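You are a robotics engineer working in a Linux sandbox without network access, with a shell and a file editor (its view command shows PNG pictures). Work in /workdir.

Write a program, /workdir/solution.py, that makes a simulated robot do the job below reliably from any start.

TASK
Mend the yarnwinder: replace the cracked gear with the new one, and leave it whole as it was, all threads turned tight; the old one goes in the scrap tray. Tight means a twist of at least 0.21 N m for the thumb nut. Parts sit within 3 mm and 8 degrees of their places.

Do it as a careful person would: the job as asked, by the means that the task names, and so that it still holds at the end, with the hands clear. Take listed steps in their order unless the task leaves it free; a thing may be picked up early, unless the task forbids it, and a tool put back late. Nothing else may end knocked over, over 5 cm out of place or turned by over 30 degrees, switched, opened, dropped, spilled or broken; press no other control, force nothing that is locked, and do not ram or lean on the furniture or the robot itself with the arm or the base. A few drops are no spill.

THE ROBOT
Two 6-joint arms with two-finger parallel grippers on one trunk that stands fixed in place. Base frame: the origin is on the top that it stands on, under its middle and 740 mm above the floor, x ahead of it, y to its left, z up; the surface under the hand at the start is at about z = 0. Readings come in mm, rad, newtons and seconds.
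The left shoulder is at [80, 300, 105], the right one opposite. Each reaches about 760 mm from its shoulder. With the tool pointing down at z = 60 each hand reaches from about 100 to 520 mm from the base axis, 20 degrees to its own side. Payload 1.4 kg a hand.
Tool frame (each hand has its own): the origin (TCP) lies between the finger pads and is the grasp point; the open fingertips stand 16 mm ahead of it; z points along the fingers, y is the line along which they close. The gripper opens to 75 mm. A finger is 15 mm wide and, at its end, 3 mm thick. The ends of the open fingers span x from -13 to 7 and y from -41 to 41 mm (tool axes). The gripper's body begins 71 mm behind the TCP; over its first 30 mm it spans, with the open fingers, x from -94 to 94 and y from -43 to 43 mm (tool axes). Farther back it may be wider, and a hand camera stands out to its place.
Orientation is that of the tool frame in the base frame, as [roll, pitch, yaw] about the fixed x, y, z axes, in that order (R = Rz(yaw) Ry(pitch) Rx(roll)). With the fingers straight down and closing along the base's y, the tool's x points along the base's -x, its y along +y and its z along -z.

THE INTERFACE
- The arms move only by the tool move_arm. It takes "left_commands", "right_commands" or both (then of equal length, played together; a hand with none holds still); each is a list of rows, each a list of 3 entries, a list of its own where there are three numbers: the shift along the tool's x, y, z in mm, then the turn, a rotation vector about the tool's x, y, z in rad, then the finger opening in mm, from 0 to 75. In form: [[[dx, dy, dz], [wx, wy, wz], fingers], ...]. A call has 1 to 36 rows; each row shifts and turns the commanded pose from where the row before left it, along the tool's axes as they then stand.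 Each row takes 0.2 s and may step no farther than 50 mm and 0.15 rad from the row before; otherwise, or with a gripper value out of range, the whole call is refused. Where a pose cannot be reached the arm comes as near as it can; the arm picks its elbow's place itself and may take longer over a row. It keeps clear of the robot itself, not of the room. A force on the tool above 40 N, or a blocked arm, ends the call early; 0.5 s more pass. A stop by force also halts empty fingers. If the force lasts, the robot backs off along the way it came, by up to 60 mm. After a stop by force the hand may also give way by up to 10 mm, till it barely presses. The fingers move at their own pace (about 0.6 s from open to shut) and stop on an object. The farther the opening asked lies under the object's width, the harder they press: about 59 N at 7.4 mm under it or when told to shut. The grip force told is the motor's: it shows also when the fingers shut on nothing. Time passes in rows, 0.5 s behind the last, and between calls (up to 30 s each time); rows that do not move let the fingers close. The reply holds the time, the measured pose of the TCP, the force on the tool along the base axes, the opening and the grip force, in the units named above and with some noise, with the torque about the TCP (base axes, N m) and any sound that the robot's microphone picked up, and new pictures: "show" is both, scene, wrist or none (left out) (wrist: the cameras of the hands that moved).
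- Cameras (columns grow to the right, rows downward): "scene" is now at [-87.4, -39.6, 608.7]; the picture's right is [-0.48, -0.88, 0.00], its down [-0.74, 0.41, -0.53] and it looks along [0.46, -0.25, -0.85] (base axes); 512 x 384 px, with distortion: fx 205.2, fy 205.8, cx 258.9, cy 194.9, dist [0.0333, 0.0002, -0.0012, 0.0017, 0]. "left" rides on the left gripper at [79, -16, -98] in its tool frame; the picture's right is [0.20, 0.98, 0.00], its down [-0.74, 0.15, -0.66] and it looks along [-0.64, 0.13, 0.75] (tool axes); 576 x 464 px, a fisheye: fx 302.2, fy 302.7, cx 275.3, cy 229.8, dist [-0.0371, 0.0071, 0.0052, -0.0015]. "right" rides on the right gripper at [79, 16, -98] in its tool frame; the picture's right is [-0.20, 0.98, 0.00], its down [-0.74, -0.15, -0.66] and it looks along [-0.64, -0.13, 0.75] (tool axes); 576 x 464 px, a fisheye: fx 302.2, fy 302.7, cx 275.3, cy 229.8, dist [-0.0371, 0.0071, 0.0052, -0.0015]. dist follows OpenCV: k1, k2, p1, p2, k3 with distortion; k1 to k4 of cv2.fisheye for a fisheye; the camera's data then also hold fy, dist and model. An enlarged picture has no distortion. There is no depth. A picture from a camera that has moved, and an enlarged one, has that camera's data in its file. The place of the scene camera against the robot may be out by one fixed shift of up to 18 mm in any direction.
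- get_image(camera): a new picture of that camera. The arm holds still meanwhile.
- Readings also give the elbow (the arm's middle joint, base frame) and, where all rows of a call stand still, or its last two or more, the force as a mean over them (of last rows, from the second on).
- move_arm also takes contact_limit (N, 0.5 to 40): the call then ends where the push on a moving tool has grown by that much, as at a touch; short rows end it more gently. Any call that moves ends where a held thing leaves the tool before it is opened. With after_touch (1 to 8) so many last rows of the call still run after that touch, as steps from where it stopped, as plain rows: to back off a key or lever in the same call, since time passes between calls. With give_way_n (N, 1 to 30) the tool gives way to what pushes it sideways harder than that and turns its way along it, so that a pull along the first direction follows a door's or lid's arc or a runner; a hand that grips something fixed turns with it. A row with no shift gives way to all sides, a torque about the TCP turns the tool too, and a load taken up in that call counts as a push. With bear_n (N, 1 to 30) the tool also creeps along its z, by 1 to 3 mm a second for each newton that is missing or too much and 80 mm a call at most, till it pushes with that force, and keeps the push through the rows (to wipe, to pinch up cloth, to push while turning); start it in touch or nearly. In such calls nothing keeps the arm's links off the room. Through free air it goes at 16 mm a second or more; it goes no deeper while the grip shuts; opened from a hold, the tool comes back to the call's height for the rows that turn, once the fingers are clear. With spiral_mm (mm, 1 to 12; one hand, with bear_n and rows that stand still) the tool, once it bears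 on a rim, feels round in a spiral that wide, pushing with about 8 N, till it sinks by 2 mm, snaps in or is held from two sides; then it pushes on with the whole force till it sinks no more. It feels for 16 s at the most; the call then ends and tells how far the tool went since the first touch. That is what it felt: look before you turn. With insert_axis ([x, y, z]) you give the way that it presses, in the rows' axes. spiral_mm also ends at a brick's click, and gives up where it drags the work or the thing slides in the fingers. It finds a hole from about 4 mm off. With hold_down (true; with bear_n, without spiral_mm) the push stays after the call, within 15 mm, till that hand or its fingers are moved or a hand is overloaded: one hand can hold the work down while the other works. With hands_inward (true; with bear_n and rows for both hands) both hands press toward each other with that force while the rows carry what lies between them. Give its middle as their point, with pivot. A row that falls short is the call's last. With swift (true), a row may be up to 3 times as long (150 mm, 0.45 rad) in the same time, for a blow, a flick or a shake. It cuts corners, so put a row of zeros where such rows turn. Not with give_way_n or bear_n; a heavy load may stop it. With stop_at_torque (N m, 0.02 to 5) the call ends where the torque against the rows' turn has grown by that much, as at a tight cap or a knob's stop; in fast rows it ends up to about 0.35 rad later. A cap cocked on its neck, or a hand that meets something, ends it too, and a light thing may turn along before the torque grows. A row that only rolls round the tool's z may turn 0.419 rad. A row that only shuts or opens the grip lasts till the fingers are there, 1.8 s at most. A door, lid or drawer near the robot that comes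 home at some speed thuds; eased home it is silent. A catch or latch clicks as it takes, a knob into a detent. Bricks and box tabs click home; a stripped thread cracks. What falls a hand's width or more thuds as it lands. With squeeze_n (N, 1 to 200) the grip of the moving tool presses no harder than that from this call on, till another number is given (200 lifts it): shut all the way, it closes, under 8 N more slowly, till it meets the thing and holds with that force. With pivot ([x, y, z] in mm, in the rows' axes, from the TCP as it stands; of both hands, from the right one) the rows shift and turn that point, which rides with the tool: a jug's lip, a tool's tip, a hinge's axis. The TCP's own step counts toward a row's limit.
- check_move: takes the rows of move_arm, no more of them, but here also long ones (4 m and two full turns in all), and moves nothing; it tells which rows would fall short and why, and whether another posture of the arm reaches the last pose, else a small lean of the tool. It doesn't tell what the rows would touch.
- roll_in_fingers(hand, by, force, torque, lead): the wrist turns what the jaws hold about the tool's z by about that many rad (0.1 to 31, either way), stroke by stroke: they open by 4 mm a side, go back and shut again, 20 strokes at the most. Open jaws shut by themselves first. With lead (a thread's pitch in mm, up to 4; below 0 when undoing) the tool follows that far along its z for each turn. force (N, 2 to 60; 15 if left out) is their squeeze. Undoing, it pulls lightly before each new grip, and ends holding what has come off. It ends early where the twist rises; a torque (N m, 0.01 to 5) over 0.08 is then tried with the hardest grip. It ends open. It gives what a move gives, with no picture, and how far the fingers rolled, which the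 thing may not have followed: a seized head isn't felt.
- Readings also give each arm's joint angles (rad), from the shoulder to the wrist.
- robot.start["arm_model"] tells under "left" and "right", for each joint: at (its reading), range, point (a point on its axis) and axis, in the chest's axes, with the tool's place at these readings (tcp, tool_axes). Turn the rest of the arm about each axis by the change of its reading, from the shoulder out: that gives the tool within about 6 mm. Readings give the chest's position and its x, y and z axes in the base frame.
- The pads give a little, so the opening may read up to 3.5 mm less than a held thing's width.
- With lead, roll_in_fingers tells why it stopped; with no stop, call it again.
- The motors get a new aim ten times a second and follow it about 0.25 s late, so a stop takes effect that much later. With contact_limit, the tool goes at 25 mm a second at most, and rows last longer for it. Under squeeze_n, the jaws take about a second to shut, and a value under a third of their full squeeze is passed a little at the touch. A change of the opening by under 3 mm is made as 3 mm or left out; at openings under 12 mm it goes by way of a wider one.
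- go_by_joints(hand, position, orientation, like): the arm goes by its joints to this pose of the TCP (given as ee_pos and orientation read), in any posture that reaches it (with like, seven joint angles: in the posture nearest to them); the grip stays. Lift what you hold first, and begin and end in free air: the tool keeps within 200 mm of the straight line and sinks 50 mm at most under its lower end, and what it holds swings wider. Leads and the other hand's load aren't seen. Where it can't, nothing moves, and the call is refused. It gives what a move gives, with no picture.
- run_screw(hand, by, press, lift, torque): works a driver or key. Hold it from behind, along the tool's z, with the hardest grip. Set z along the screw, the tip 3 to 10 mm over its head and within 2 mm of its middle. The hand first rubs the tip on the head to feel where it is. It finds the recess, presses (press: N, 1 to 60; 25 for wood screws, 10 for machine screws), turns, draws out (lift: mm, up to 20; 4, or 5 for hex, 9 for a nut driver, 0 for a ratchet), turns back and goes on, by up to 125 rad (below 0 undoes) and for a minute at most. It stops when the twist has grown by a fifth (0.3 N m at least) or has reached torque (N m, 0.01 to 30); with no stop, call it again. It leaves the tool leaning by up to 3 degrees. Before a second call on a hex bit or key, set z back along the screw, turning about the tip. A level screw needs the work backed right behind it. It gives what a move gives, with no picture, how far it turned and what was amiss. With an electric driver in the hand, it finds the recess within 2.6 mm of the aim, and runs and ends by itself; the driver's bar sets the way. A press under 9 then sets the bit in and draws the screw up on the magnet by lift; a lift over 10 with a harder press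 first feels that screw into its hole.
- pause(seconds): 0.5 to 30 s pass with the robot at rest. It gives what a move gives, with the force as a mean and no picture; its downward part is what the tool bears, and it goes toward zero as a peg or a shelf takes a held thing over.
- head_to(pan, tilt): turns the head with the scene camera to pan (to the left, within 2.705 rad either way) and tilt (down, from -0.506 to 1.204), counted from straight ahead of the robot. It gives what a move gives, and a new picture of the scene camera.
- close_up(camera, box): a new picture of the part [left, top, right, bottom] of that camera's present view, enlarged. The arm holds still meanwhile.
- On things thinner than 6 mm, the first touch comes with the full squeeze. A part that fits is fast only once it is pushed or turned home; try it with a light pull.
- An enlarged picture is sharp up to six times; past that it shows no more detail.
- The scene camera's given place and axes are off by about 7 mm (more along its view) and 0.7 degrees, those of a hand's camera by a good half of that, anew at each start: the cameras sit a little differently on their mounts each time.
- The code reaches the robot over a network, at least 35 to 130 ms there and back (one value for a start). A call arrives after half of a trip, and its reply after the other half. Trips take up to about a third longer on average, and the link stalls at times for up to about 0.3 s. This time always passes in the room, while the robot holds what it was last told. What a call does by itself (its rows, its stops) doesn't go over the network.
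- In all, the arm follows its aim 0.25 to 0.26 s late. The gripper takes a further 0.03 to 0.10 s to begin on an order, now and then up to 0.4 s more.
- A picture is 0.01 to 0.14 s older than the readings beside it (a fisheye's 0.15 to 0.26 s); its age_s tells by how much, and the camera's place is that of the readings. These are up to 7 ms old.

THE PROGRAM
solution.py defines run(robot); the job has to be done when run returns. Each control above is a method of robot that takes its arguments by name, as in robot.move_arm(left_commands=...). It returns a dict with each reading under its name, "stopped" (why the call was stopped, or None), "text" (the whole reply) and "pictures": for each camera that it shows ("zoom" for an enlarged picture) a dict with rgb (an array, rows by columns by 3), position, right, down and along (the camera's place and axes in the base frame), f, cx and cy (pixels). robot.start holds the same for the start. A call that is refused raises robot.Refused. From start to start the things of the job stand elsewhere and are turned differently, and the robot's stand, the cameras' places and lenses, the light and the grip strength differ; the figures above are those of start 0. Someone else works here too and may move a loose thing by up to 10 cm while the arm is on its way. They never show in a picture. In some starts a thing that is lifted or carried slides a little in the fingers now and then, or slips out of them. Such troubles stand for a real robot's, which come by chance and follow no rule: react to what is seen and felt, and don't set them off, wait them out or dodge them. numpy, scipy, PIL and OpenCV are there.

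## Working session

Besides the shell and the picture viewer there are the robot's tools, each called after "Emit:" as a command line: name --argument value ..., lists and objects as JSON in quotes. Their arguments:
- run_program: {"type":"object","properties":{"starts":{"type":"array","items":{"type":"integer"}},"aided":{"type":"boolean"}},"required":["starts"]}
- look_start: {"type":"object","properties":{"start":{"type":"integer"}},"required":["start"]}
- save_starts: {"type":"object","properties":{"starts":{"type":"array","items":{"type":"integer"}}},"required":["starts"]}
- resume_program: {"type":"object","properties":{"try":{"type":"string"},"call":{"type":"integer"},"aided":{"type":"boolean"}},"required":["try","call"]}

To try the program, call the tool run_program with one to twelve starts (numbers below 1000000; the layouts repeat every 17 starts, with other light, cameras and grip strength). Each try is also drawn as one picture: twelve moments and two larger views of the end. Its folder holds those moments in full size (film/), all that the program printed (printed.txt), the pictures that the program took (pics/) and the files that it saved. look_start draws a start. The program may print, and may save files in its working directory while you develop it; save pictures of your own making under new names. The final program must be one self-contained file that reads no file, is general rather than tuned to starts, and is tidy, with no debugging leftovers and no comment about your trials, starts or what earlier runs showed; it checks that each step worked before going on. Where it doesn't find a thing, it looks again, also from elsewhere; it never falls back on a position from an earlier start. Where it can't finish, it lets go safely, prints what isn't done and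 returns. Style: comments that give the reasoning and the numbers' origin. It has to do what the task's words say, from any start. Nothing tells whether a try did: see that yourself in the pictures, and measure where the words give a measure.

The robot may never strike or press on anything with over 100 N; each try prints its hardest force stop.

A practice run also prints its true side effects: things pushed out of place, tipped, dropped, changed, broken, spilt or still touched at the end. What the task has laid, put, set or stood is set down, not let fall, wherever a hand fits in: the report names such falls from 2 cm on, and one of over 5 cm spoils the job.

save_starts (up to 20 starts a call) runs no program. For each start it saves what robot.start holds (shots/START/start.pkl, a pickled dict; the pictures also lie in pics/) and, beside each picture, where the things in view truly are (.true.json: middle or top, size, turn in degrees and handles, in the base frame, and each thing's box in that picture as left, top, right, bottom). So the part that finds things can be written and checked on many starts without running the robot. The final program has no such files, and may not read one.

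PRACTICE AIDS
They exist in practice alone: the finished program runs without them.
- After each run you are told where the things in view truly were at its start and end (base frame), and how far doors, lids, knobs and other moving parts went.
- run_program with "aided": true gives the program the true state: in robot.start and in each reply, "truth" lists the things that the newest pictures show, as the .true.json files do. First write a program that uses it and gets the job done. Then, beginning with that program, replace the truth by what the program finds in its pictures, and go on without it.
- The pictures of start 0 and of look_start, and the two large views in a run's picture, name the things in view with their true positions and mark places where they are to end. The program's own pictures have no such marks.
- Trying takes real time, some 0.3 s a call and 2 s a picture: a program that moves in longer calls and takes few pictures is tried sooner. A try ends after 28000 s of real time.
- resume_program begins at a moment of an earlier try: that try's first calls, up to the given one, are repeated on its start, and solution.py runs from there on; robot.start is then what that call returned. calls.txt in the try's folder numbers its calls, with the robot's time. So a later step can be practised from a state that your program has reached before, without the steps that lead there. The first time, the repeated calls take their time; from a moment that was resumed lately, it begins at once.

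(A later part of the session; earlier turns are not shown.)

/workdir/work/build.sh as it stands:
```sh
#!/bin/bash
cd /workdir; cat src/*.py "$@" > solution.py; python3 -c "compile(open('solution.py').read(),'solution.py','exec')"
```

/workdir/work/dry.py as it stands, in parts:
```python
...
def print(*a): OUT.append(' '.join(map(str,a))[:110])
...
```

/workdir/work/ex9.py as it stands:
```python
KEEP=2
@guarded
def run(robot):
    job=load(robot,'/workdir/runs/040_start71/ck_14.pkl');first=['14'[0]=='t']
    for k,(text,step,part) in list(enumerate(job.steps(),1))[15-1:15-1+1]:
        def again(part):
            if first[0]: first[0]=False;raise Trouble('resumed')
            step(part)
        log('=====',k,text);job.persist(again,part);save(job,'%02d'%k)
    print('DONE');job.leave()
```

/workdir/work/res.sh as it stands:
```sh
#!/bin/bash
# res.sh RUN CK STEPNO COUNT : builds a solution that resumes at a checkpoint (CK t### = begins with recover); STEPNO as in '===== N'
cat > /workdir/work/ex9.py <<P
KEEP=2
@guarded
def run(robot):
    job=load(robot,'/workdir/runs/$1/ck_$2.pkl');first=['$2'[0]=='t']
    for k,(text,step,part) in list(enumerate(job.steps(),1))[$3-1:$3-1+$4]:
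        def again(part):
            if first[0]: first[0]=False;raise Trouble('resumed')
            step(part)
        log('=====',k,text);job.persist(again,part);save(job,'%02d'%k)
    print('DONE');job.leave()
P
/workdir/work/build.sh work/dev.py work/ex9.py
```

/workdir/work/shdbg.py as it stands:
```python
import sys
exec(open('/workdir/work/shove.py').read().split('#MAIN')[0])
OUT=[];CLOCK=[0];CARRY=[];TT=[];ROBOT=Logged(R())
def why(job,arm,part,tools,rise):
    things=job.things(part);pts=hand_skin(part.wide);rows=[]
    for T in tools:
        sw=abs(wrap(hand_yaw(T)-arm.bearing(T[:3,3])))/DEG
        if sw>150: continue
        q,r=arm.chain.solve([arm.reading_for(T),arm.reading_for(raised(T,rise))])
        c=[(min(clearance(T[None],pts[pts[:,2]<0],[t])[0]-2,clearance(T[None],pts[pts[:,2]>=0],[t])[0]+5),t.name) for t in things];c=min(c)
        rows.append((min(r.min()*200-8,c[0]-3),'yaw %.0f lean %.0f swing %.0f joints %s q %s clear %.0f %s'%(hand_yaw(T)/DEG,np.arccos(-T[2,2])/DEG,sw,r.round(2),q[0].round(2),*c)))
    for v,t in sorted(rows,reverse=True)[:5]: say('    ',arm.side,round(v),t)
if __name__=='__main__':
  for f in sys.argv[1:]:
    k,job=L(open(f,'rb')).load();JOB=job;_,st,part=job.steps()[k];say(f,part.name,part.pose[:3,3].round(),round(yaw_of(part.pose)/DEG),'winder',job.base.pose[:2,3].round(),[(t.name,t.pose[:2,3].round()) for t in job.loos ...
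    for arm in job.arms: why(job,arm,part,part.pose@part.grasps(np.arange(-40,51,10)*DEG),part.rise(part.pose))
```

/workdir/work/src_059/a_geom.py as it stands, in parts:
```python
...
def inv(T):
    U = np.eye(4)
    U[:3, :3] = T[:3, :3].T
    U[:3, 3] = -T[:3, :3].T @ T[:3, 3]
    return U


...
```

```bash
cd /workdir; pgrep -f shove.py; cat /tmp/sh1.txt /tmp/sh2.txt | cut -c1-260 | grep "FAILED\|shoves"; ls /tmp/sh; diff -r work/src_059 src
```

```text
10 shoves 45
7 shoves 45
11 crank [128.  24.] -> [66. 85.] 13 FAILED ['Setback: no hand could reach the crank where it lay.', 'FAILED a step has failed 12 times']
11 crank [128.  24.] -> [85. 55.] 13 FAILED ['Setback: no hand could reach the crank where it lay.', 'FAILED a step has failed 12 times']
11 shoves 45
0 shoves 45
1 shoves 45
8 shoves 45
13 right nut [ 272. -360.] -> [ 362. -356.] 13 FAILED ['Setback: no hand could reach the right nut where it lay.', 'FAILED a step has failed 12 times']
13 shoves 45
4 shoves 42
5 shoves 45
12 shoves 45
3 crank [140. -96.] -> [ 54. -79.] 13 FAILED ['Setback: no hand could reach the crank where it lay.', 'FAILED a step has failed 12 times']
3 shoves 45
2 shoves 45
9 shoves 45
15 shoves 45
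16 shoves 45
6 shoves 45
3_11_31.pkl
3_11_35.pkl
3_13_24.pkl
4_3_31.pkl
diff -r work/src_059/e_arm.py src/e_arm.py
181a182,185
>     def reaches(self, T, margin):
>         """Whether the tool can truly be at T with so much room (rad) left in the joints."""
>         return self.chain.solve(self.reading_for(T))[1][0] > margin
> 
diff -r work/src_059/h_move.py src/h_move.py
85c85
<                                           if p is not part and p.spot is not None and p.seated]
---
>                                           if p is not part and p.spot is not None]
94c94
<                 if most - cost < best[0] + 4 or count > 60:
---
>                 if most - cost < best[0] + 4 or count > (60 if len(best) > 1 else 400):
148c148
<                 if good[k] and arm.chain.solve(arm.reading_for(tools[k]))[1][0] > 0.1:
---
>                 if good[k] and arm.reaches(tools[k], 0.1):
203,204c203,205
<         distance = 35 if tilted else max(part.rise(before), part.shape.height - part.low + 8)
<         self.travel(arm, pose(distance * way) @ before @ grasp)
---
>         farthest = 35 if tilted else max(part.rise(before), part.shape.height - part.low + 8)
>         # Near the arm's foot, the wrist may not let the hand stand that far off.
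>         starts = [pose(distance * way) @ before @ grasp for distance in np.linspace(farthest, 20, 6)]
205a207
>         self.travel(arm, next((T for T in starts if arm.reaches(T, 0.04)), starts[-1]))
238c240
<         part.seated = False
---
>         part.seated, part.spot = False, None
```

```bash
cd /workdir && OMP_NUM_THREADS=1 python3 work/shdbg.py /tmp/sh/*.pkl | cut -c1-260 | awk '/^\/tmp/{print;r=0;l=0;next} /right/{if(r++<2)print;next} /left/{if(l++<2)print}'
```

```text
/tmp/sh/3_11_31.pkl crank [66. 85.  0.] 90 winder [224. -73.] [('scrap tray', array([ 264., -443.])), ('yarn cone', array([104., -84.])), ('axle cap', array([116.,  84.])), ('crank', array([66., 85.]))]
     right -12 yaw 120 lean 10 swing 31 joints [0.02 0.02] q [ 1.64  0.78  1.19  1.33  1.6  -0.43] clear -9 stand
     right -12 yaw 120 lean 0 swing 31 joints [0.14 0.14] q [ 1.61  0.6   1.45  1.09  1.53 -0.46] clear -9 stand
     left -2 yaw -120 lean 30 swing 33 joints [0.03 0.17] q [ 1.42 -0.46  2.63  0.49  1.28 -0.56] clear 6 axle cap
     left -10 yaw -110 lean 30 swing 22 joints [0.   0.14] q [ 1.47 -0.5   2.65  0.45  1.38 -0.35] clear -7 stand
/tmp/sh/3_11_35.pkl crank [85. 55.  0.] 90 winder [224. -73.] [('scrap tray', array([ 264., -443.])), ('yarn cone', array([104., -84.])), ('axle cap', array([116.,  84.])), ('crank', array([85., 55.]))]
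     right -12 yaw 120 lean 20 swing 34 joints [0.45 0.48] q [ 1.46  0.21  2.    0.64  1.33 -0.58] clear -9 stand
     right -13 yaw 120 lean 10 swing 34 joints [0.15 0.16] q [ 1.6   0.64  1.42  1.23  1.61 -0.46] clear -10 stand
     left -7 yaw -120 lean 40 swing 37 joints [0.   0.13] q [ 1.24 -0.4   2.65  0.32  1.09 -0.68] clear 8 stand
     left -11 yaw -60 lean 30 swing 25 joints [0.1  0.23] q [ 1.61 -0.32  2.55  0.41  1.87  0.54] clear -8 stand
/tmp/sh/3_13_24.pkl right nut [ 362. -356.    0.] -150 winder [ 269. -118.] [('scrap tray', array([ 309., -488.])), ('yarn cone', array([140., -96.])), ('axle cap', array([200., 108.])), ('crank', array([200.,  60.])), ('left nut', array([200., 156.])), ('righ
     right -1 yaw -140 lean 30 swing 129 joints [0.17 0.17] q [-0.62  0.08  2.4   0.59  1.03  1.89] clear 2 leaflet
     right -2 yaw 40 lean 30 swing 52 joints [0.42 0.53] q [-0.37  0.06  2.24  0.65  1.08 -0.97] clear 1 leaflet
     left -208 yaw 80 lean 50 swing 146 joints [-1. -1.] q [1.22 1.3  0.28 1.88 1.87 2.71] clear -7 cracked gear
     left -208 yaw 80 lean 40 swing 146 joints [-1. -1.] q [1.2  1.29 0.28 1.8  1.83 2.67] clear -9 cracked gear
/tmp/sh/4_3_31.pkl crank [ 54. -79.   0.] 0 winder [ 327. -173.] [('scrap tray', array([ 367., -543.])), ('yarn cone', array([ 320., -396.])), ('axle cap', array([308.,  36.])), ('crank', array([ 54., -79.]))]
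     right 6 yaw 160 lean 50 swing 70 joints [0.16 0.25] q [ 1.13 -0.11  2.49  0.81  0.73 -1.72] clear 9 stand
     right 1 yaw 150 lean 50 swing 60 joints [0.04 0.16] q [ 1.13 -0.26  2.61  0.64  0.73 -1.45] clear 16 stand
     left -7 yaw -180 lean 50 swing 90 joints [0.08 0.08] q [ 1.31  0.66  1.5   1.32  0.69 -1.98] clear -4 stand
     left -11 yaw -10 lean 40 swing 79 joints [ 0.12 -0.  ] q [1.24 0.89 1.26 1.41 0.92 0.92] clear -8 stand
```

View /workdir/start0/pics/000_scene.png

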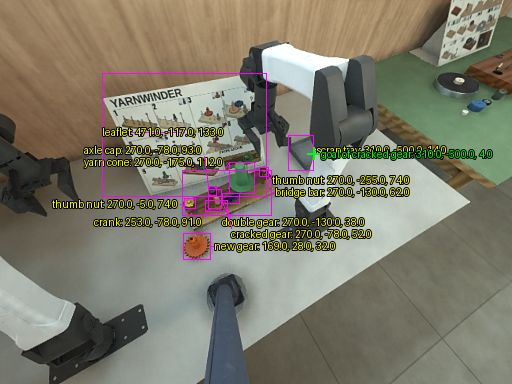

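```bash
cd /workdir && sed -i "s|job=load(robot,'/workdir/runs/\$1/ck_\$2.pkl');|job=load(robot,'/workdir/runs/\$1/ck_\$2.pkl');bar=job.parts['bridge bar'];bar.spot=bar.spot if \$3<7 else None;|" work/res.sh && work/res.sh 059_start265 t833 18 2 && cat work/ex9.py
```

```text
KEEP=2
@guarded
def run(robot):
    job=load(robot,'/workdir/runs/059_start265/ck_t833.pkl');bar=job.parts['bridge bar'];bar.spot=bar.spot if 18<7 else None;first=['t833'[0]=='t']
    for k,(text,step,part) in list(enumerate(job.steps(),1))[18-1:18-1+2]:
        def again(part):
            if first[0]: first[0]=False;raise Trouble('resumed')
            step(part)
        log('=====',k,text);job.persist(again,part);save(job,'%02d'%k)
    print('DONE');job.leave()
```

Emit:
resume_program --try "059_start265" --call 833 --aided true

```text
start 265: the program ran to its end; ended at 1603 s after 88 calls; force stops 0; side effects: none; picture: runs/061_start265/film.png
truly, at the start (base frame, mm): new gear middle [91.0, -135.0, 32.0], turned -50.0 degrees; double gear middle [220.0, -130.0, 38.0], turned -90.0 degrees; bridge bar middle [220.0, -130.0, 62.0], turned -90.0 degrees; crank middle [203.0, -78.0, 91.0], turned -90.0 degrees; yarn cone middle [220.0, -175.0, 112.0], turned -90.0 degrees; thumb nut middle [220.0, -5.0, 74.0], turned -90.0 degrees; thumb nut middle [220.0, -255.0, 74.0], turned -90.0 degrees; axle cap middle [220.0, -78.0, 93.0], turned -90.0 degrees; cracked gear middle [220.0, -78.0, 52.0], turned -90.0 degrees; scrap top [260.0, -500.0, 4.0], turned -90.0 degrees; leaflet middle [411.0, -104.0, 133.0], turned -88.0 degrees; scrap tray middle [260.0, -500.0, 14.0], turned -90.0 degrees
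truly, at the end (base frame, mm): new gear middle [220.0, -78.0, 52.0], turned -31.0 degrees; double gear middle [220.0, -130.0, 38.0], turned -82.0 degrees; bridge bar middle [220.0, -129.0, 61.0], turned -90.0 degrees; crank middle [203.0, -78.0, 91.0], turned -91.0 degrees; yarn cone middle [220.0, -175.0, 112.0], turned -107.0 degrees; thumb nut middle [220.0, -5.0, 74.0], turned -105.0 degrees; thumb nut middle [220.0, -255.0, 74.0], turned -100.0 degrees; axle cap middle [220.0, -78.0, 93.0], turned -120.0 degrees; cracked gear middle [263.0, -504.0, 36.0], turned 149.0 degrees; scrap top [260.0, -500.0, 4.0], turned -90.0 degrees; scrap tray middle [260.0, -500.0, 14.0], turned -90.0 degrees; leaflet middle [411.0, -104.0, 133.0], turned -88.0 degrees
#834 Setback: resumed.
#919 DONE
```

```bash
cd /workdir && work/build.sh && cp solution.py work/final_062.py && rm -rf work/src_062 && cp -r src work/src_062 && wc -l solution.py && awk 'length>120{print FILENAME": "FNR}' solution.py; grep -n -i "truth\|open(\|pickle\|start [0-9]\|trial\|debug\|earlier run\|TODO" solution.py; python3 -m pyflakes solution.py 2>&1 | head; grep -n "print(" solution.py; ls runs | sed 's/.*start//' | sort -n | uniq | tr '\n' ' '
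```

```text
2452 solution.py
python3.13: No module named pyflakes
293:    def footprint(self):
2381:                print("Setback: %s." % trouble)
2449:        print("The yarnwinder is mended.")
2451:        print("Giving up (%s). Not done: %s." % (trouble, "; ".join(step[0] for step in to_do) or "everything"))
0 1 3 5 8 10 11 12 15 16 17 18 19 21 23 24 26 27 28 29 30 33 34 37 39 42 43 44 45 46 48 49 53 54 55 56 57 59 60 61 62 63 64 65 66 67 68 69 70 71 72 73 74 75 76 77 78 79 80 81 82 83 84 85 86 87 88 89 90 91 92 93 94 95 96 97 98 107 108 109 110 111 112 113 114 115 116 117 118 119 121 122 123 124 126 130 200 201 202 203 204 205 206 207 208 209 210 211 212 213 214 215 216 220 224 225 226 228 229 231 232 233 235 241 243 245 248 249 250 262 265 266 279 282 
```

Emit:
run_program --starts '[300,301,302,303,304,305,306,307,308,309,310,311]'

```text
start 300: the program ran to its end; ended at 1394 s after 772 calls; force stops 0; side effects: none; picture: runs/062_start300/film.png
truly, at the start (base frame, mm): new gear middle [238.0, 146.0, 32.0], turned -118.0 degrees; double gear middle [220.0, -80.0, 38.0], turned -90.0 degrees; bridge bar middle [220.0, -80.0, 62.0], turned -90.0 degrees; crank middle [203.0, -28.0, 91.0], turned -90.0 degrees; yarn cone middle [220.0, -125.0, 112.0], turned -90.0 degrees; thumb nut middle [220.0, 45.0, 74.0], turned -90.0 degrees; thumb nut middle [220.0, -205.0, 74.0], turned -90.0 degrees; axle cap middle [220.0, -28.0, 93.0], turned -90.0 degrees; cracked gear middle [220.0, -28.0, 52.0], turned -90.0 degrees; scrap top [260.0, -450.0, 4.0], turned -90.0 degrees; scrap tray middle [260.0, -450.0, 14.0], turned -90.0 degrees; leaflet middle [495.0, -39.0, 133.0], turned -102.0 degrees
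truly, at the end (base frame, mm): new gear middle [220.0, -28.0, 52.0], turned -88.0 degrees; double gear middle [220.0, -79.0, 38.0], turned -54.0 degrees; bridge bar middle [220.0, -80.0, 61.0], turned -90.0 degrees; crank middle [203.0, -28.0, 91.0], turned -88.0 degrees; yarn cone middle [220.0, -125.0, 112.0], turned -91.0 degrees; thumb nut middle [220.0, 45.0, 74.0], turned -57.0 degrees; thumb nut middle [220.0, -205.0, 74.0], turned 160.0 degrees; axle cap middle [220.0, -28.0, 93.0], turned -89.0 degrees; cracked gear middle [265.0, -455.0, 36.0], turned 180.0 degrees; scrap top [260.0, -450.0, 4.0], turned -90.0 degrees; scrap tray middle [260.0, -450.0, 14.0], turned -90.0 degrees
Setback: there is no clear way for the right hand.
The yarnwinder is mended.

start 301: the program ran to its end; ended at 1199 s after 669 calls; force stops 0; side effects: none; picture: runs/062_start301/film.png
truly, at the start (base frame, mm): new gear middle [282.0, -3.0, 32.0], turned 10.0 degrees; double gear middle [320.0, -230.0, 38.0], turned -90.0 degrees; bridge bar middle [320.0, -230.0, 62.0], turned -90.0 degrees; crank middle [303.0, -178.0, 91.0], turned -90.0 degrees; yarn cone middle [320.0, -275.0, 112.0], turned -90.0 degrees; thumb nut middle [320.0, -105.0, 74.0], turned -90.0 degrees; thumb nut middle [320.0, -355.0, 74.0], turned -90.0 degrees; axle cap middle [320.0, -178.0, 93.0], turned -90.0 degrees; cracked gear middle [320.0, -178.0, 52.0], turned -90.0 degrees; scrap top [360.0, -600.0, 4.0], turned -90.0 degrees; leaflet middle [565.0, -285.0, 133.0], turned -91.0 degrees; scrap tray middle [360.0, -600.0, 14.0], turned -90.0 degrees
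truly, at the end (base frame, mm): new gear middle [320.0, -178.0, 52.0], turned -34.0 degrees; double gear middle [320.0, -229.0, 38.0], turned 69.0 degrees; cone pinion middle [320.0, -275.0, 52.0], turned -153.0 degrees; bridge bar middle [319.0, -231.0, 61.0], turned -90.0 degrees; crank middle [303.0, -177.0, 91.0], turned -93.0 degrees; yarn cone middle [321.0, -275.0, 112.0], turned -93.0 degrees; thumb nut middle [320.0, -105.0, 74.0], turned -74.0 degrees; thumb nut middle [320.0, -355.0, 74.0], turned -60.0 degrees; axle cap middle [320.0, -178.0, 93.0], turned -91.0 degrees; cracked gear middle [362.0, -604.0, 36.0], turned -152.0 degrees; scrap top [360.0, -600.0, 4.0], turned -90.0 degrees; scrap tray middle [360.0, -600.0, 14.0], turned -90.0 degrees; leaflet middle [565.0, -285.0, 133.0], turned -91.0 degrees
The yarnwinder is mended.

start 302: the program ran to its end; ended at 1192 s after 694 calls; force stops 0; side effects: none; picture: runs/062_start302/film.png
truly, at the start (base frame, mm): new gear middle [126.0, 46.0, 32.0], turned -71.0 degrees; double gear middle [270.0, -130.0, 38.0], turned -90.0 degrees; bridge bar middle [270.0, -130.0, 62.0], turned -90.0 degrees; crank middle [253.0, -78.0, 91.0], turned -90.0 degrees; yarn cone middle [270.0, -175.0, 112.0], turned -90.0 degrees; thumb nut middle [270.0, -5.0, 74.0], turned -90.0 degrees; thumb nut middle [270.0, -255.0, 74.0], turned -90.0 degrees; axle cap middle [270.0, -78.0, 93.0], turned -90.0 degrees; cracked gear middle [270.0, -78.0, 52.0], turned -90.0 degrees; scrap top [310.0, -500.0, 4.0], turned -90.0 degrees; leaflet middle [456.0, -144.0, 133.0], turned -98.0 degrees; scrap tray middle [310.0, -500.0, 14.0], turned -90.0 degrees
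truly, at the end (base frame, mm): new gear middle [270.0, -78.0, 52.0], turned -152.0 degrees; double gear middle [270.0, -129.0, 38.0], turned -53.0 degrees; cone pinion middle [270.0, -176.0, 52.0], turned -157.0 degrees; bridge bar middle [269.0, -131.0, 61.0], turned -90.0 degrees; crank middle [253.0, -78.0, 91.0], turned -92.0 degrees; yarn cone middle [270.0, -176.0, 112.0], turned -92.0 degrees; thumb nut middle [270.0, -5.0, 74.0], turned -57.0 degrees; thumb nut middle [270.0, -255.0, 74.0], turned -89.0 degrees; axle cap middle [270.0, -78.0, 93.0], turned -91.0 degrees; cracked gear middle [315.0, -505.0, 36.0], turned -177.0 degrees; scrap top [310.0, -500.0, 4.0], turned -90.0 degrees; scrap tray middle [310.0, -500.0, 14.0], turned -90.0 degrees; leaflet middle [456.0, -144.0, 133.0], turned -98.0 degrees
The yarnwinder is mended.

start 303: the program ran to its end; ended at 1292 s after 700 calls; force stops 0; side effects: none; picture: runs/062_start303/film.png
truly, at the start (base frame, mm): new gear middle [234.0, 170.0, 32.0], turned 84.0 degrees; double gear middle [270.0, -130.0, 38.0], turned -90.0 degrees; bridge bar middle [270.0, -130.0, 62.0], turned -90.0 degrees; crank middle [253.0, -78.0, 91.0], turned -90.0 degrees; yarn cone middle [270.0, -175.0, 112.0], turned -90.0 degrees; thumb nut middle [270.0, -5.0, 74.0], turned -90.0 degrees; thumb nut middle [270.0, -255.0, 74.0], turned -90.0 degrees; axle cap middle [270.0, -78.0, 93.0], turned -90.0 degrees; cracked gear middle [270.0, -78.0, 52.0], turned -90.0 degrees; scrap top [310.0, -500.0, 4.0], turned -90.0 degrees; leaflet middle [485.0, -81.0, 133.0], turned -86.0 degrees; scrap tray middle [310.0, -500.0, 14.0], turned -90.0 degrees
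truly, at the end (base frame, mm): new gear middle [270.0, -78.0, 52.0], turned 32.0 degrees; double gear middle [270.0, -130.0, 38.0], turned -27.0 degrees; cone pinion middle [270.0, -175.0, 52.0], turned 149.0 degrees; bridge bar middle [270.0, -131.0, 61.0], turned -90.0 degrees; crank middle [253.0, -78.0, 91.0], turned -90.0 degrees; yarn cone middle [270.0, -175.0, 112.0], turned -93.0 degrees; thumb nut middle [270.0, -5.0, 74.0], turned -58.0 degrees; thumb nut middle [270.0, -255.0, 74.0], turned -60.0 degrees; axle cap middle [270.0, -78.0, 93.0], turned -150.0 degrees; cracked gear middle [313.0, -504.0, 36.0], turned 179.0 degrees; scrap top [310.0, -500.0, 4.0], turned -90.0 degrees; scrap tray middle [310.0, -500.0, 14.0], turned -90.0 degrees
Setback: the right arm did not get there: out of reach.
Setback: the right arm did not get there: out of reach.
The yarnwinder is mended.

start 304: the program ran to its end; ended at 1494 s after 813 calls; force stops 0; side effects: none; picture: runs/062_start304/film.png
truly, at the start (base frame, mm): new gear middle [377.0, 291.0, 32.0], turned 156.0 degrees; double gear middle [320.0, -30.0, 38.0], turned -90.0 degrees; bridge bar middle [320.0, -30.0, 62.0], turned -90.0 degrees; crank middle [303.0, 22.0, 91.0], turned -90.0 degrees; yarn cone middle [320.0, -75.0, 112.0], turned -90.0 degrees; thumb nut middle [320.0, 95.0, 74.0], turned -90.0 degrees; thumb nut middle [320.0, -155.0, 74.0], turned -90.0 degrees; axle cap middle [320.0, 22.0, 93.0], turned -90.0 degrees; cracked gear middle [320.0, 22.0, 52.0], turned -90.0 degrees; scrap top [360.0, -400.0, 4.0], turned -90.0 degrees; scrap tray middle [360.0, -400.0, 14.0], turned -90.0 degrees; leaflet middle [527.0, -68.0, 133.0], turned -95.0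 degrees
truly, at the end (base frame, mm): new gear middle [320.0, 22.0, 52.0], turned 147.0 degrees; double gear middle [320.0, -30.0, 38.0], turned -38.0 degrees; bridge bar middle [320.0, -29.0, 61.0], turned -90.0 degrees; crank middle [302.0, 22.0, 91.0], turned -91.0 degrees; yarn cone middle [320.0, -75.0, 112.0], turned -50.0 degrees; thumb nut middle [320.0, 95.0, 74.0], turned -94.0 degrees; thumb nut middle [320.0, -155.0, 74.0], turned -66.0 degrees; axle cap middle [320.0, 22.0, 93.0], turned -89.0 degrees; cracked gear middle [361.0, -402.0, 36.0], turned -150.0 degrees; scrap top [360.0, -400.0, 4.0], turned -90.0 degrees; scrap tray middle [360.0, -400.0, 14.0], turned -90.0 degrees
Setback: the scrap tray is not where it was.
Setback: the double gear is not where it was.
The yarnwinder is mended.

start 305: the program ran to its end; ended at 1311 s after 725 calls; force stops 0; side effects: none; picture: runs/062_start305/film.png
truly, at the start (base frame, mm): new gear middle [350.0, 274.0, 32.0], turned -175.0 degrees; double gear middle [320.0, 20.0, 38.0], turned -90.0 degrees; bridge bar middle [320.0, 20.0, 62.0], turned -90.0 degrees; crank middle [303.0, 72.0, 91.0], turned -90.0 degrees; yarn cone middle [320.0, -25.0, 112.0], turned -90.0 degrees; thumb nut middle [320.0, 145.0, 74.0], turned -90.0 degrees; thumb nut middle [320.0, -105.0, 74.0], turned -90.0 degrees; axle cap middle [320.0, 72.0, 93.0], turned -90.0 degrees; cracked gear middle [320.0, 72.0, 52.0], turned -90.0 degrees; scrap top [360.0, -350.0, 4.0], turned -90.0 degrees; scrap tray middle [360.0, -350.0, 14.0], turned -90.0 degrees; leaflet middle [571.0, 135.0, 133.0], turned -72.0 degrees
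truly, at the end (base frame, mm): new gear middle [320.0, 72.0, 52.0], turned 145.0 degrees; double gear middle [320.0, 20.0, 38.0], turned -106.0 degrees; cone pinion middle [320.0, -25.0, 52.0], turned -66.0 degrees; bridge bar middle [319.0, 21.0, 61.0], turned -90.0 degrees; crank middle [302.0, 73.0, 91.0], turned -93.0 degrees; yarn cone middle [320.0, -25.0, 112.0], turned -71.0 degrees; thumb nut middle [320.0, 145.0, 74.0], turned -58.0 degrees; thumb nut middle [320.0, -105.0, 74.0], turned -67.0 degrees; axle cap middle [320.0, 72.0, 93.0], turned 1.0 degrees; cracked gear middle [361.0, -352.0, 36.0], turned -150.0 degrees; scrap top [360.0, -350.0, 4.0], turned -90.0 degrees; scrap tray middle [360.0, -350.0, 14.0], turned -90.0 degrees
The yarnwinder is mended.

start 306: the program ran to its end; ended at 1280 s after 708 calls; force stops 0; side effects: none; picture: runs/062_start306/film.png
truly, at the start (base frame, mm): new gear middle [169.0, 28.0, 32.0], turned -160.0 degrees; double gear middle [270.0, -130.0, 38.0], turned -90.0 degrees; bridge bar middle [270.0, -130.0, 62.0], turned -90.0 degrees; crank middle [253.0, -78.0, 91.0], turned -90.0 degrees; yarn cone middle [270.0, -175.0, 112.0], turned -90.0 degrees; thumb nut middle [270.0, -5.0, 74.0], turned -90.0 degrees; thumb nut middle [270.0, -255.0, 74.0], turned -90.0 degrees; axle cap middle [270.0, -78.0, 93.0], turned -90.0 degrees; cracked gear middle [270.0, -78.0, 52.0], turned -90.0 degrees; scrap top [310.0, -500.0, 4.0], turned -90.0 degrees; scrap tray middle [310.0, -500.0, 14.0], turned -90.0 degrees; leaflet middle [471.0, -117.0, 133.0], turned -99.0 degrees
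truly, at the end (base frame, mm): new gear middle [270.0, -78.0, 52.0], turned 147.0 degrees; double gear middle [270.0, -129.0, 38.0], turned -54.0 degrees; cone pinion middle [270.0, -175.0, 52.0], turned -157.0 degrees; bridge bar middle [270.0, -129.0, 61.0], turned -90.0 degrees; crank middle [253.0, -78.0, 91.0], turned -92.0 degrees; yarn cone middle [270.0, -175.0, 112.0], turned -93.0 degrees; thumb nut middle [270.0, -5.0, 74.0], turned -91.0 degrees; thumb nut middle [270.0, -255.0, 74.0], turned -93.0 degrees; axle cap middle [270.0, -78.0, 93.0], turned -89.0 degrees; cracked gear middle [312.0, -501.0, 36.0], turned 180.0 degrees; scrap top [310.0, -500.0, 4.0], turned -90.0 degrees; scrap tray middle [310.0, -500.0, 14.0], turned -90.0 degrees
The yarnwinder is mended.

start 307: the program ran to its end; ended at 1458 s after 871 calls; force stops 0; side effects: none; picture: runs/062_start307/film.png
truly, at the start (base frame, mm): new gear middle [86.0, 111.0, 32.0], turned 82.0 degrees; double gear middle [270.0, -130.0, 38.0], turned -90.0 degrees; bridge bar middle [270.0, -130.0, 62.0], turned -90.0 degrees; crank middle [253.0, -78.0, 91.0], turned -90.0 degrees; yarn cone middle [270.0, -175.0, 112.0], turned -90.0 degrees; thumb nut middle [270.0, -5.0, 74.0], turned -90.0 degrees; thumb nut middle [270.0, -255.0, 74.0], turned -90.0 degrees; axle cap middle [270.0, -78.0, 93.0], turned -90.0 degrees; cracked gear middle [270.0, -78.0, 52.0], turned -90.0 degrees; scrap top [310.0, -500.0, 4.0], turned -90.0 degrees; scrap tray middle [310.0, -500.0, 14.0], turned -90.0 degrees; leaflet middle [474.0, -44.0, 133.0], turned -89.0 degrees
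truly, at the end (base frame, mm): new gear middle [270.0, -78.0, 52.0], turned 143.0 degrees; double gear middle [270.0, -130.0, 38.0], turned -102.0 degrees; cone pinion middle [270.0, -175.0, 52.0], turned -73.0 degrees; bridge bar middle [270.0, -129.0, 61.0], turned -90.0 degrees; crank middle [253.0, -76.0, 91.0], turned -95.0 degrees; yarn cone middle [270.0, -176.0, 112.0], turned -74.0 degrees; thumb nut middle [270.0, -5.0, 74.0], turned -60.0 degrees; thumb nut middle [270.0, -255.0, 74.0], turned -91.0 degrees; axle cap middle [270.0, -78.0, 93.0], turned -119.0 degrees; cracked gear middle [312.0, -505.0, 36.0], turned -179.0 degrees; scrap top [310.0, -500.0, 4.0], turned -90.0 degrees; scrap tray middle [310.0, -500.0, 14.0], turned -90.0 degrees
Setback: the bridge bar is not where it was.
The yarnwinder is mended.

start 308: the program ran to its end; ended at 1321 s after 722 calls; force stops 0; side effects: none; picture: runs/062_start308/film.png
truly, at the start (base frame, mm): new gear middle [224.0, 122.0, 32.0], turned -76.0 degrees; double gear middle [320.0, -80.0, 38.0], turned -90.0 degrees; bridge bar middle [320.0, -80.0, 62.0], turned -90.0 degrees; crank middle [303.0, -28.0, 91.0], turned -90.0 degrees; yarn cone middle [320.0, -125.0, 112.0], turned -90.0 degrees; thumb nut middle [320.0, 45.0, 74.0], turned -90.0 degrees; thumb nut middle [320.0, -205.0, 74.0], turned -90.0 degrees; axle cap middle [320.0, -28.0, 93.0], turned -90.0 degrees; cracked gear middle [320.0, -28.0, 52.0], turned -90.0 degrees; scrap top [360.0, -450.0, 4.0], turned -90.0 degrees; scrap tray middle [360.0, -450.0, 14.0], turned -90.0 degrees; leaflet middle [561.0, -11.0, 133.0], turned -80.0 degrees
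truly, at the end (base frame, mm): new gear middle [320.0, -28.0, 52.0], turned -95.0 degrees; double gear middle [320.0, -80.0, 38.0], turned -107.0 degrees; bridge bar middle [320.0, -80.0, 61.0], turned -90.0 degrees; crank middle [303.0, -27.0, 91.0], turned -92.0 degrees; yarn cone middle [320.0, -125.0, 112.0], turned -68.0 degrees; thumb nut middle [320.0, 45.0, 74.0], turned -45.0 degrees; thumb nut middle [320.0, -205.0, 74.0], turned -57.0 degrees; axle cap middle [320.0, -28.0, 93.0], turned -121.0 degrees; cracked gear middle [360.0, -450.0, 36.0], turned -180.0 degrees; scrap top [360.0, -450.0, 4.0], turned -90.0 degrees; scrap tray middle [360.0, -450.0, 14.0], turned -90.0 degrees
The yarnwinder is mended.

start 309: the simulator could not run this start; take another

start 310: the program ran to its end; ended at 1293 s after 728 calls; force stops 0; side effects: none; picture: runs/062_start310/film.png
truly, at the start (base frame, mm): new gear middle [317.0, 194.0, 32.0], turned -115.0 degrees; double gear middle [320.0, -30.0, 38.0], turned -90.0 degrees; bridge bar middle [320.0, -30.0, 62.0], turned -90.0 degrees; crank middle [303.0, 22.0, 91.0], turned -90.0 degrees; yarn cone middle [320.0, -75.0, 112.0], turned -90.0 degrees; thumb nut middle [320.0, 95.0, 74.0], turned -90.0 degrees; thumb nut middle [320.0, -155.0, 74.0], turned -90.0 degrees; axle cap middle [320.0, 22.0, 93.0], turned -90.0 degrees; cracked gear middle [320.0, 22.0, 52.0], turned -90.0 degrees; scrap top [360.0, -400.0, 4.0], turned -90.0 degrees; scrap tray middle [360.0, -400.0, 14.0], turned -90.0 degrees; leaflet middle [535.0, -52.0, 133.0], turned -81.0 degrees
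truly, at the end (base frame, mm): new gear middle [320.0, 22.0, 52.0], turned -151.0 degrees; double gear middle [320.0, -30.0, 38.0], turned -54.0 degrees; bridge bar middle [320.0, -29.0, 61.0], turned -90.0 degrees; crank middle [303.0, 21.0, 91.0], turned -88.0 degrees; yarn cone middle [320.0, -75.0, 112.0], turned -93.0 degrees; thumb nut middle [320.0, 95.0, 74.0], turned -149.0 degrees; thumb nut middle [320.0, -155.0, 74.0], turned -58.0 degrees; axle cap middle [320.0, 22.0, 93.0], turned -89.0 degrees; cracked gear middle [371.0, -403.0, 36.0], turned -152.0 degrees; scrap top [360.0, -400.0, 4.0], turned -90.0 degrees; scrap tray middle [360.0, -400.0, 14.0], turned -90.0 degrees
Setback: something has been moved.
Setback: something has been moved.
The yarnwinder is mended.

start 311: the program ran to its end; ended at 1404 s after 738 calls; force stops 0; side effects: none; picture: runs/062_start311/film.png
truly, at the start (base frame, mm): new gear middle [411.0, 258.0, 32.0], turned 11.0 degrees; double gear middle [320.0, 20.0, 38.0], turned -90.0 degrees; bridge bar middle [320.0, 20.0, 62.0], turned -90.0 degrees; crank middle [303.0, 72.0, 91.0], turned -90.0 degrees; yarn cone middle [320.0, -25.0, 112.0], turned -90.0 degrees; thumb nut middle [320.0, 145.0, 74.0], turned -90.0 degrees; thumb nut middle [320.0, -105.0, 74.0], turned -90.0 degrees; axle cap middle [320.0, 72.0, 93.0], turned -90.0 degrees; cracked gear middle [320.0, 72.0, 52.0], turned -90.0 degrees; scrap top [360.0, -350.0, 4.0], turned -90.0 degrees; scrap tray middle [360.0, -350.0, 14.0], turned -90.0 degrees; leaflet middle [570.0, -36.0, 133.0], turned -100.0 degrees
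truly, at the end (base frame, mm): new gear middle [320.0, 72.0, 52.0], turned -31.0 degrees; double gear middle [320.0, 20.0, 38.0], turned -53.0 degrees; cone pinion middle [320.0, -25.0, 52.0], turned -157.0 degrees; bridge bar middle [320.0, 20.0, 61.0], turned -90.0 degrees; crank middle [302.0, 73.0, 91.0], turned -91.0 degrees; yarn cone middle [320.0, -26.0, 112.0], turned -93.0 degrees; thumb nut middle [320.0, 145.0, 74.0], turned -89.0 degrees; thumb nut middle [320.0, -105.0, 74.0], turned -86.0 degrees; axle cap middle [320.0, 72.0, 93.0], turned 0.0 degrees; cracked gear middle [361.0, -352.0, 36.0], turned -152.0 degrees; scrap top [360.0, -350.0, 4.0], turned -90.0 degrees; scrap tray middle [360.0, -350.0, 14.0], turned -90.0 degrees
Setback: the bridge bar is not where it was.
Setback: the bridge bar had to be drawn into the open.
The yarnwinder is mended.
```

```bash
cd /workdir && ls -la runs/062_start309 2>&1 | head; tail -3 runs/062_start309/calls.txt 2>/dev/null; cat runs/062_start309/printed.txt 2>/dev/null; tail -32 runs/062_start307/calls.txt; ls runs/062_start307/pics | tail -16; free -g; df -h /workdir | tail -1
```

```text
ls: cannot access 'runs/062_start309': No such file or directory
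840 1412.6 s move_arm
841 1416.8 s move_arm
842 1417.6 s move_arm
843 1419.2 s move_arm
844 1421.2 s move_arm
845 1422.5 s move_arm
846 1423.7 s move_arm
847 1425.9 s move_arm
848 1428.2 s move_arm
849 1428.2 s get_image
850 1428.3 s close_up
851 1428.6 s get_image
852 1432.1 s move_arm
853 1432.1 s get_image
854 1432.2 s close_up
855 1436.3 s move_arm
856 1436.4 s get_image
857 1438.5 s move_arm
858 1438.6 s get_image
859 1438.7 s close_up
860 1440.6 s move_arm
861 1442.8 s move_arm
862 1442.9 s get_image
863 1442.9 s close_up
864 1444.3 s move_arm
865 1444.4 s get_image
866 1444.4 s close_up
867 1446.5 s move_arm
868 1448.7 s move_arm
869 1450.1 s move_arm
870 1451.8 s move_arm
871 1457.5 s move_arm
900_zoom.json
900_zoom.png
902_right.json
902_right.png
904_right.json
904_right.png
905_zoom.json
905_zoom.png
908_right.json
908_right.png
909_zoom.json
909_zoom.png
911_right.json
911_right.png
912_zoom.json
912_zoom.png
               total        used        free      shared  buff/cache   available
Mem:               3           0           3           0           0           3
Swap:              0           0           0
/dev/vda        252G   28G   54G  34% /
```

View /workdir/runs/062_start307/film.png

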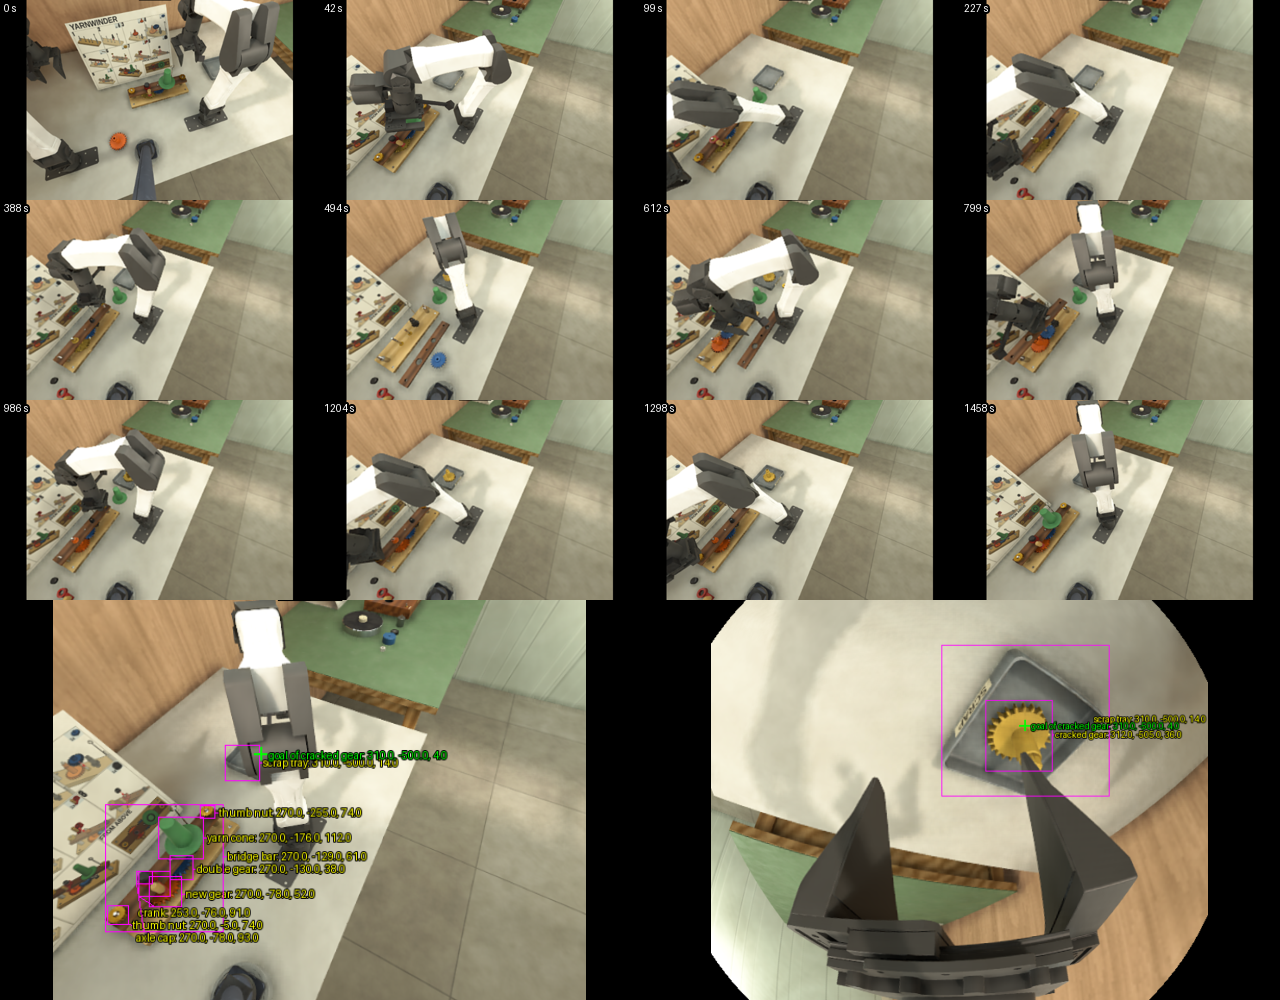

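```bash
cd /workdir && for d in runs/05[569]_start*; do awk -v d=$d '/===== .* point_crank/{f=1} /checkpoint end/{f=0} f&&/ crank at /{a[n++]=$0} f&&/turn_home/{t=1} END{if(t){print d; for(i=n-4;i<n;i++) if(i>=0){s=a[i]; sub(/.*yaw/,"",s); printf "   %s |",s}; print ""}}' $d/log.txt; done; grep -h "crank middle" runs/0*_start*/film/*.txt 2>/dev/null | head -1
```

```text
runs/055_start212
    -6.7/-7 tilt 0.8/2 |    -7.1/-7 tilt 0.9/2 |    -9.2/-9 tilt 0.1/1 |    -1.4/-1 tilt 0.4/1 |
runs/055_start214
    -47.1/-47 tilt 0.4/2 |    -47.3/-47 tilt 0.6/2 |    -47.5/-47 tilt 1.2/2 |    -1.5/-1 tilt 1.7/1 |
runs/056_start200
    -4.4/-5 tilt 0.8/2 |    -4.6/-5 tilt 0.8/2 |    -5.2/-5 tilt 0.6/2 |    -1.5/-2 tilt 0.6/2 |
runs/056_start228
    -5.2/-5 tilt 0.7/2 |    -5.4/-5 tilt 0.8/2 |    -5.5/-6 tilt 0.8/2 |    -1.6/-2 tilt 0.5/2 |
runs/056_start229
    -4.0/-4 tilt 0.7/2 |    -4.3/-4 tilt 0.8/2 |    -5.0/-5 tilt 0.7/2 |    -1.1/-1 tilt 0.9/2 |
runs/056_start231
    -7.4/-8 tilt 0.8/2 |    -7.7/-8 tilt 0.8/2 |    -8.3/-8 tilt 0.3/2 |    -1.3/-1 tilt 0.4/1 |
runs/056_start235
    -10.3/-11 tilt 0.8/2 |    -10.5/-11 tilt 0.9/2 |    -11.0/-11 tilt 1.0/2 |    -1.7/-2 tilt 0.3/2 |
runs/059_start214
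    -3.5/-4 tilt 1.0/2 |    -3.8/-4 tilt 1.1/2 |    -2.3/-2 tilt 0.6/2 |    -0.7/-1 tilt 0.6/2 |
runs/059_start241
    -5.6/-6 tilt 0.8/2 |    -5.9/-6 tilt 0.8/2 |    -6.5/-6 tilt 0.9/1 |    -1.1/-1 tilt 0.5/1 |
runs/059_start248
    4.8/4 tilt 0.8/2 |    4.4/4 tilt 0.8/2 |    5.2/5 tilt 0.3/2 |    0.5/0 tilt 0.6/2 |
runs/059_start250
    -3.0/-3 tilt 0.6/2 |    -3.2/-3 tilt 0.6/2 |    -2.9/-3 tilt 0.7/2 |    -0.8/-1 tilt 0.9/2 |
runs/059_start262
    -3.8/-4 tilt 0.8/2 |    -4.0/-4 tilt 0.8/2 |    -3.7/-4 tilt 0.9/2 |    -0.9/-1 tilt 0.7/2 |
runs/059_start279
    -4.6/-5 tilt 0.8/2 |    -4.8/-5 tilt 0.8/2 |    -4.7/-5 tilt 0.8/1 |    -1.1/-1 tilt 1.1/1 |
```

```bash
cd /workdir && cat > solution.py <<'E'
import numpy as np
from scipy.spatial.transform import Rotation
def run(robot):
    def show(tag):
        r=robot.get_image(camera='right')
        print(tag,[(t['name'],t['centre'],t['yaw'],t['tilt']) for t in r['truth'] if t['name'] in('crank','new gear')])
    show('held')
    r=robot.move_arm(right_commands=[[[0,0,0],[0,0,0],46]]*3);show('opened');print(r['right_ee_pos'],r['right_orientation'])
    up=Rotation.from_euler('xyz',r['right_orientation']).inv().apply([0,0,1.0])
    for k in range(4):
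        robot.move_arm(right_commands=[[(up*5).tolist(),[0,0,0],46]]*2+[[[0,0,0],[0,0,0],46]]);show('risen %d'%(10*k+10))
    robot.move_arm(right_commands=[[[0,0,0],[0,0,0],75]]*3);show('wide')
E
```

```text
(no output)
```

Emit:
resume_program --try "062_start307" --call 866 --aided true

```text
start 307: the program ran to its end; ended at 1453 s after 13 calls; force stops 0; side effects: none; picture: runs/063_start307/film.png
truly, at the start (base frame, mm): new gear middle [86.0, 111.0, 32.0], turned 82.0 degrees; double gear middle [270.0, -130.0, 38.0], turned -90.0 degrees; bridge bar middle [270.0, -130.0, 62.0], turned -90.0 degrees; crank middle [253.0, -78.0, 91.0], turned -90.0 degrees; yarn cone middle [270.0, -175.0, 112.0], turned -90.0 degrees; thumb nut middle [270.0, -5.0, 74.0], turned -90.0 degrees; thumb nut middle [270.0, -255.0, 74.0], turned -90.0 degrees; axle cap middle [270.0, -78.0, 93.0], turned -90.0 degrees; cracked gear middle [270.0, -78.0, 52.0], turned -90.0 degrees; scrap top [310.0, -500.0, 4.0], turned -90.0 degrees; scrap tray middle [310.0, -500.0, 14.0], turned -90.0 degrees; leaflet middle [474.0, -44.0, 133.0], turned -89.0 degrees
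truly, at the end (base frame, mm): new gear middle [270.0, -78.0, 52.0], turned 143.0 degrees; double gear middle [270.0, -130.0, 38.0], turned -102.0 degrees; bridge bar middle [270.0, -129.0, 61.0], turned -90.0 degrees; crank middle [253.0, -76.0, 91.0], turned -94.0 degrees; yarn cone middle [270.0, -176.0, 112.0], turned -74.0 degrees; thumb nut middle [270.0, -5.0, 74.0], turned -60.0 degrees; thumb nut middle [270.0, -255.0, 74.0], turned -91.0 degrees; axle cap middle [270.0, -78.0, 93.0], turned -119.0 degrees; cracked gear middle [312.0, -505.0, 36.0], turned -179.0 degrees; leaflet middle [474.0, -44.0, 133.0], turned -89.0 degrees; scrap tray middle [310.0, -500.0, 14.0], turned -90.0 degrees
held [('new gear', [270.0, -78.0, 52.0], 143.0, 1), ('crank', [253.0, -78.0, 92.0], -92.0, 1)]
opened [('new gear', [270.0, -78.0, 52.0], 143.0, 0), ('crank', [253.0, -76.0, 91.0], -94.0, 2)]
[269.0, -78.0, 89.6] [3.124, 0.166, -2.62]
risen 10 [('new gear', [270.0, -78.0, 52.0], 143.0, 0), ('crank', [253.0, -76.0, 91.0], -94.0, 2)]
risen 20 [('new gear', [270.0, -78.0, 52.0], 143.0, 0), ('crank', [253.0, -76.0, 91.0], -94.0, 2)]
risen 30 [('new gear', [270.0, -78.0, 52.0], 143.0, 0), ('crank', [253.0, -76.0, 91.0], -94.0, 2)]
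risen 40 [('new gear', [270.0, -78.0, 52.0], 143.0, 0), ('crank', [253.0, -76.0, 91.0], -94.0, 2)]
wide [('new gear', [270.0, -78.0, 52.0], 143.0, 0), ('crank', [253.0, -76.0, 91.0], -94.0, 2)]
```

```bash
cd /workdir && cp work/final_062.py solution.py
```

```text
(no output)
```

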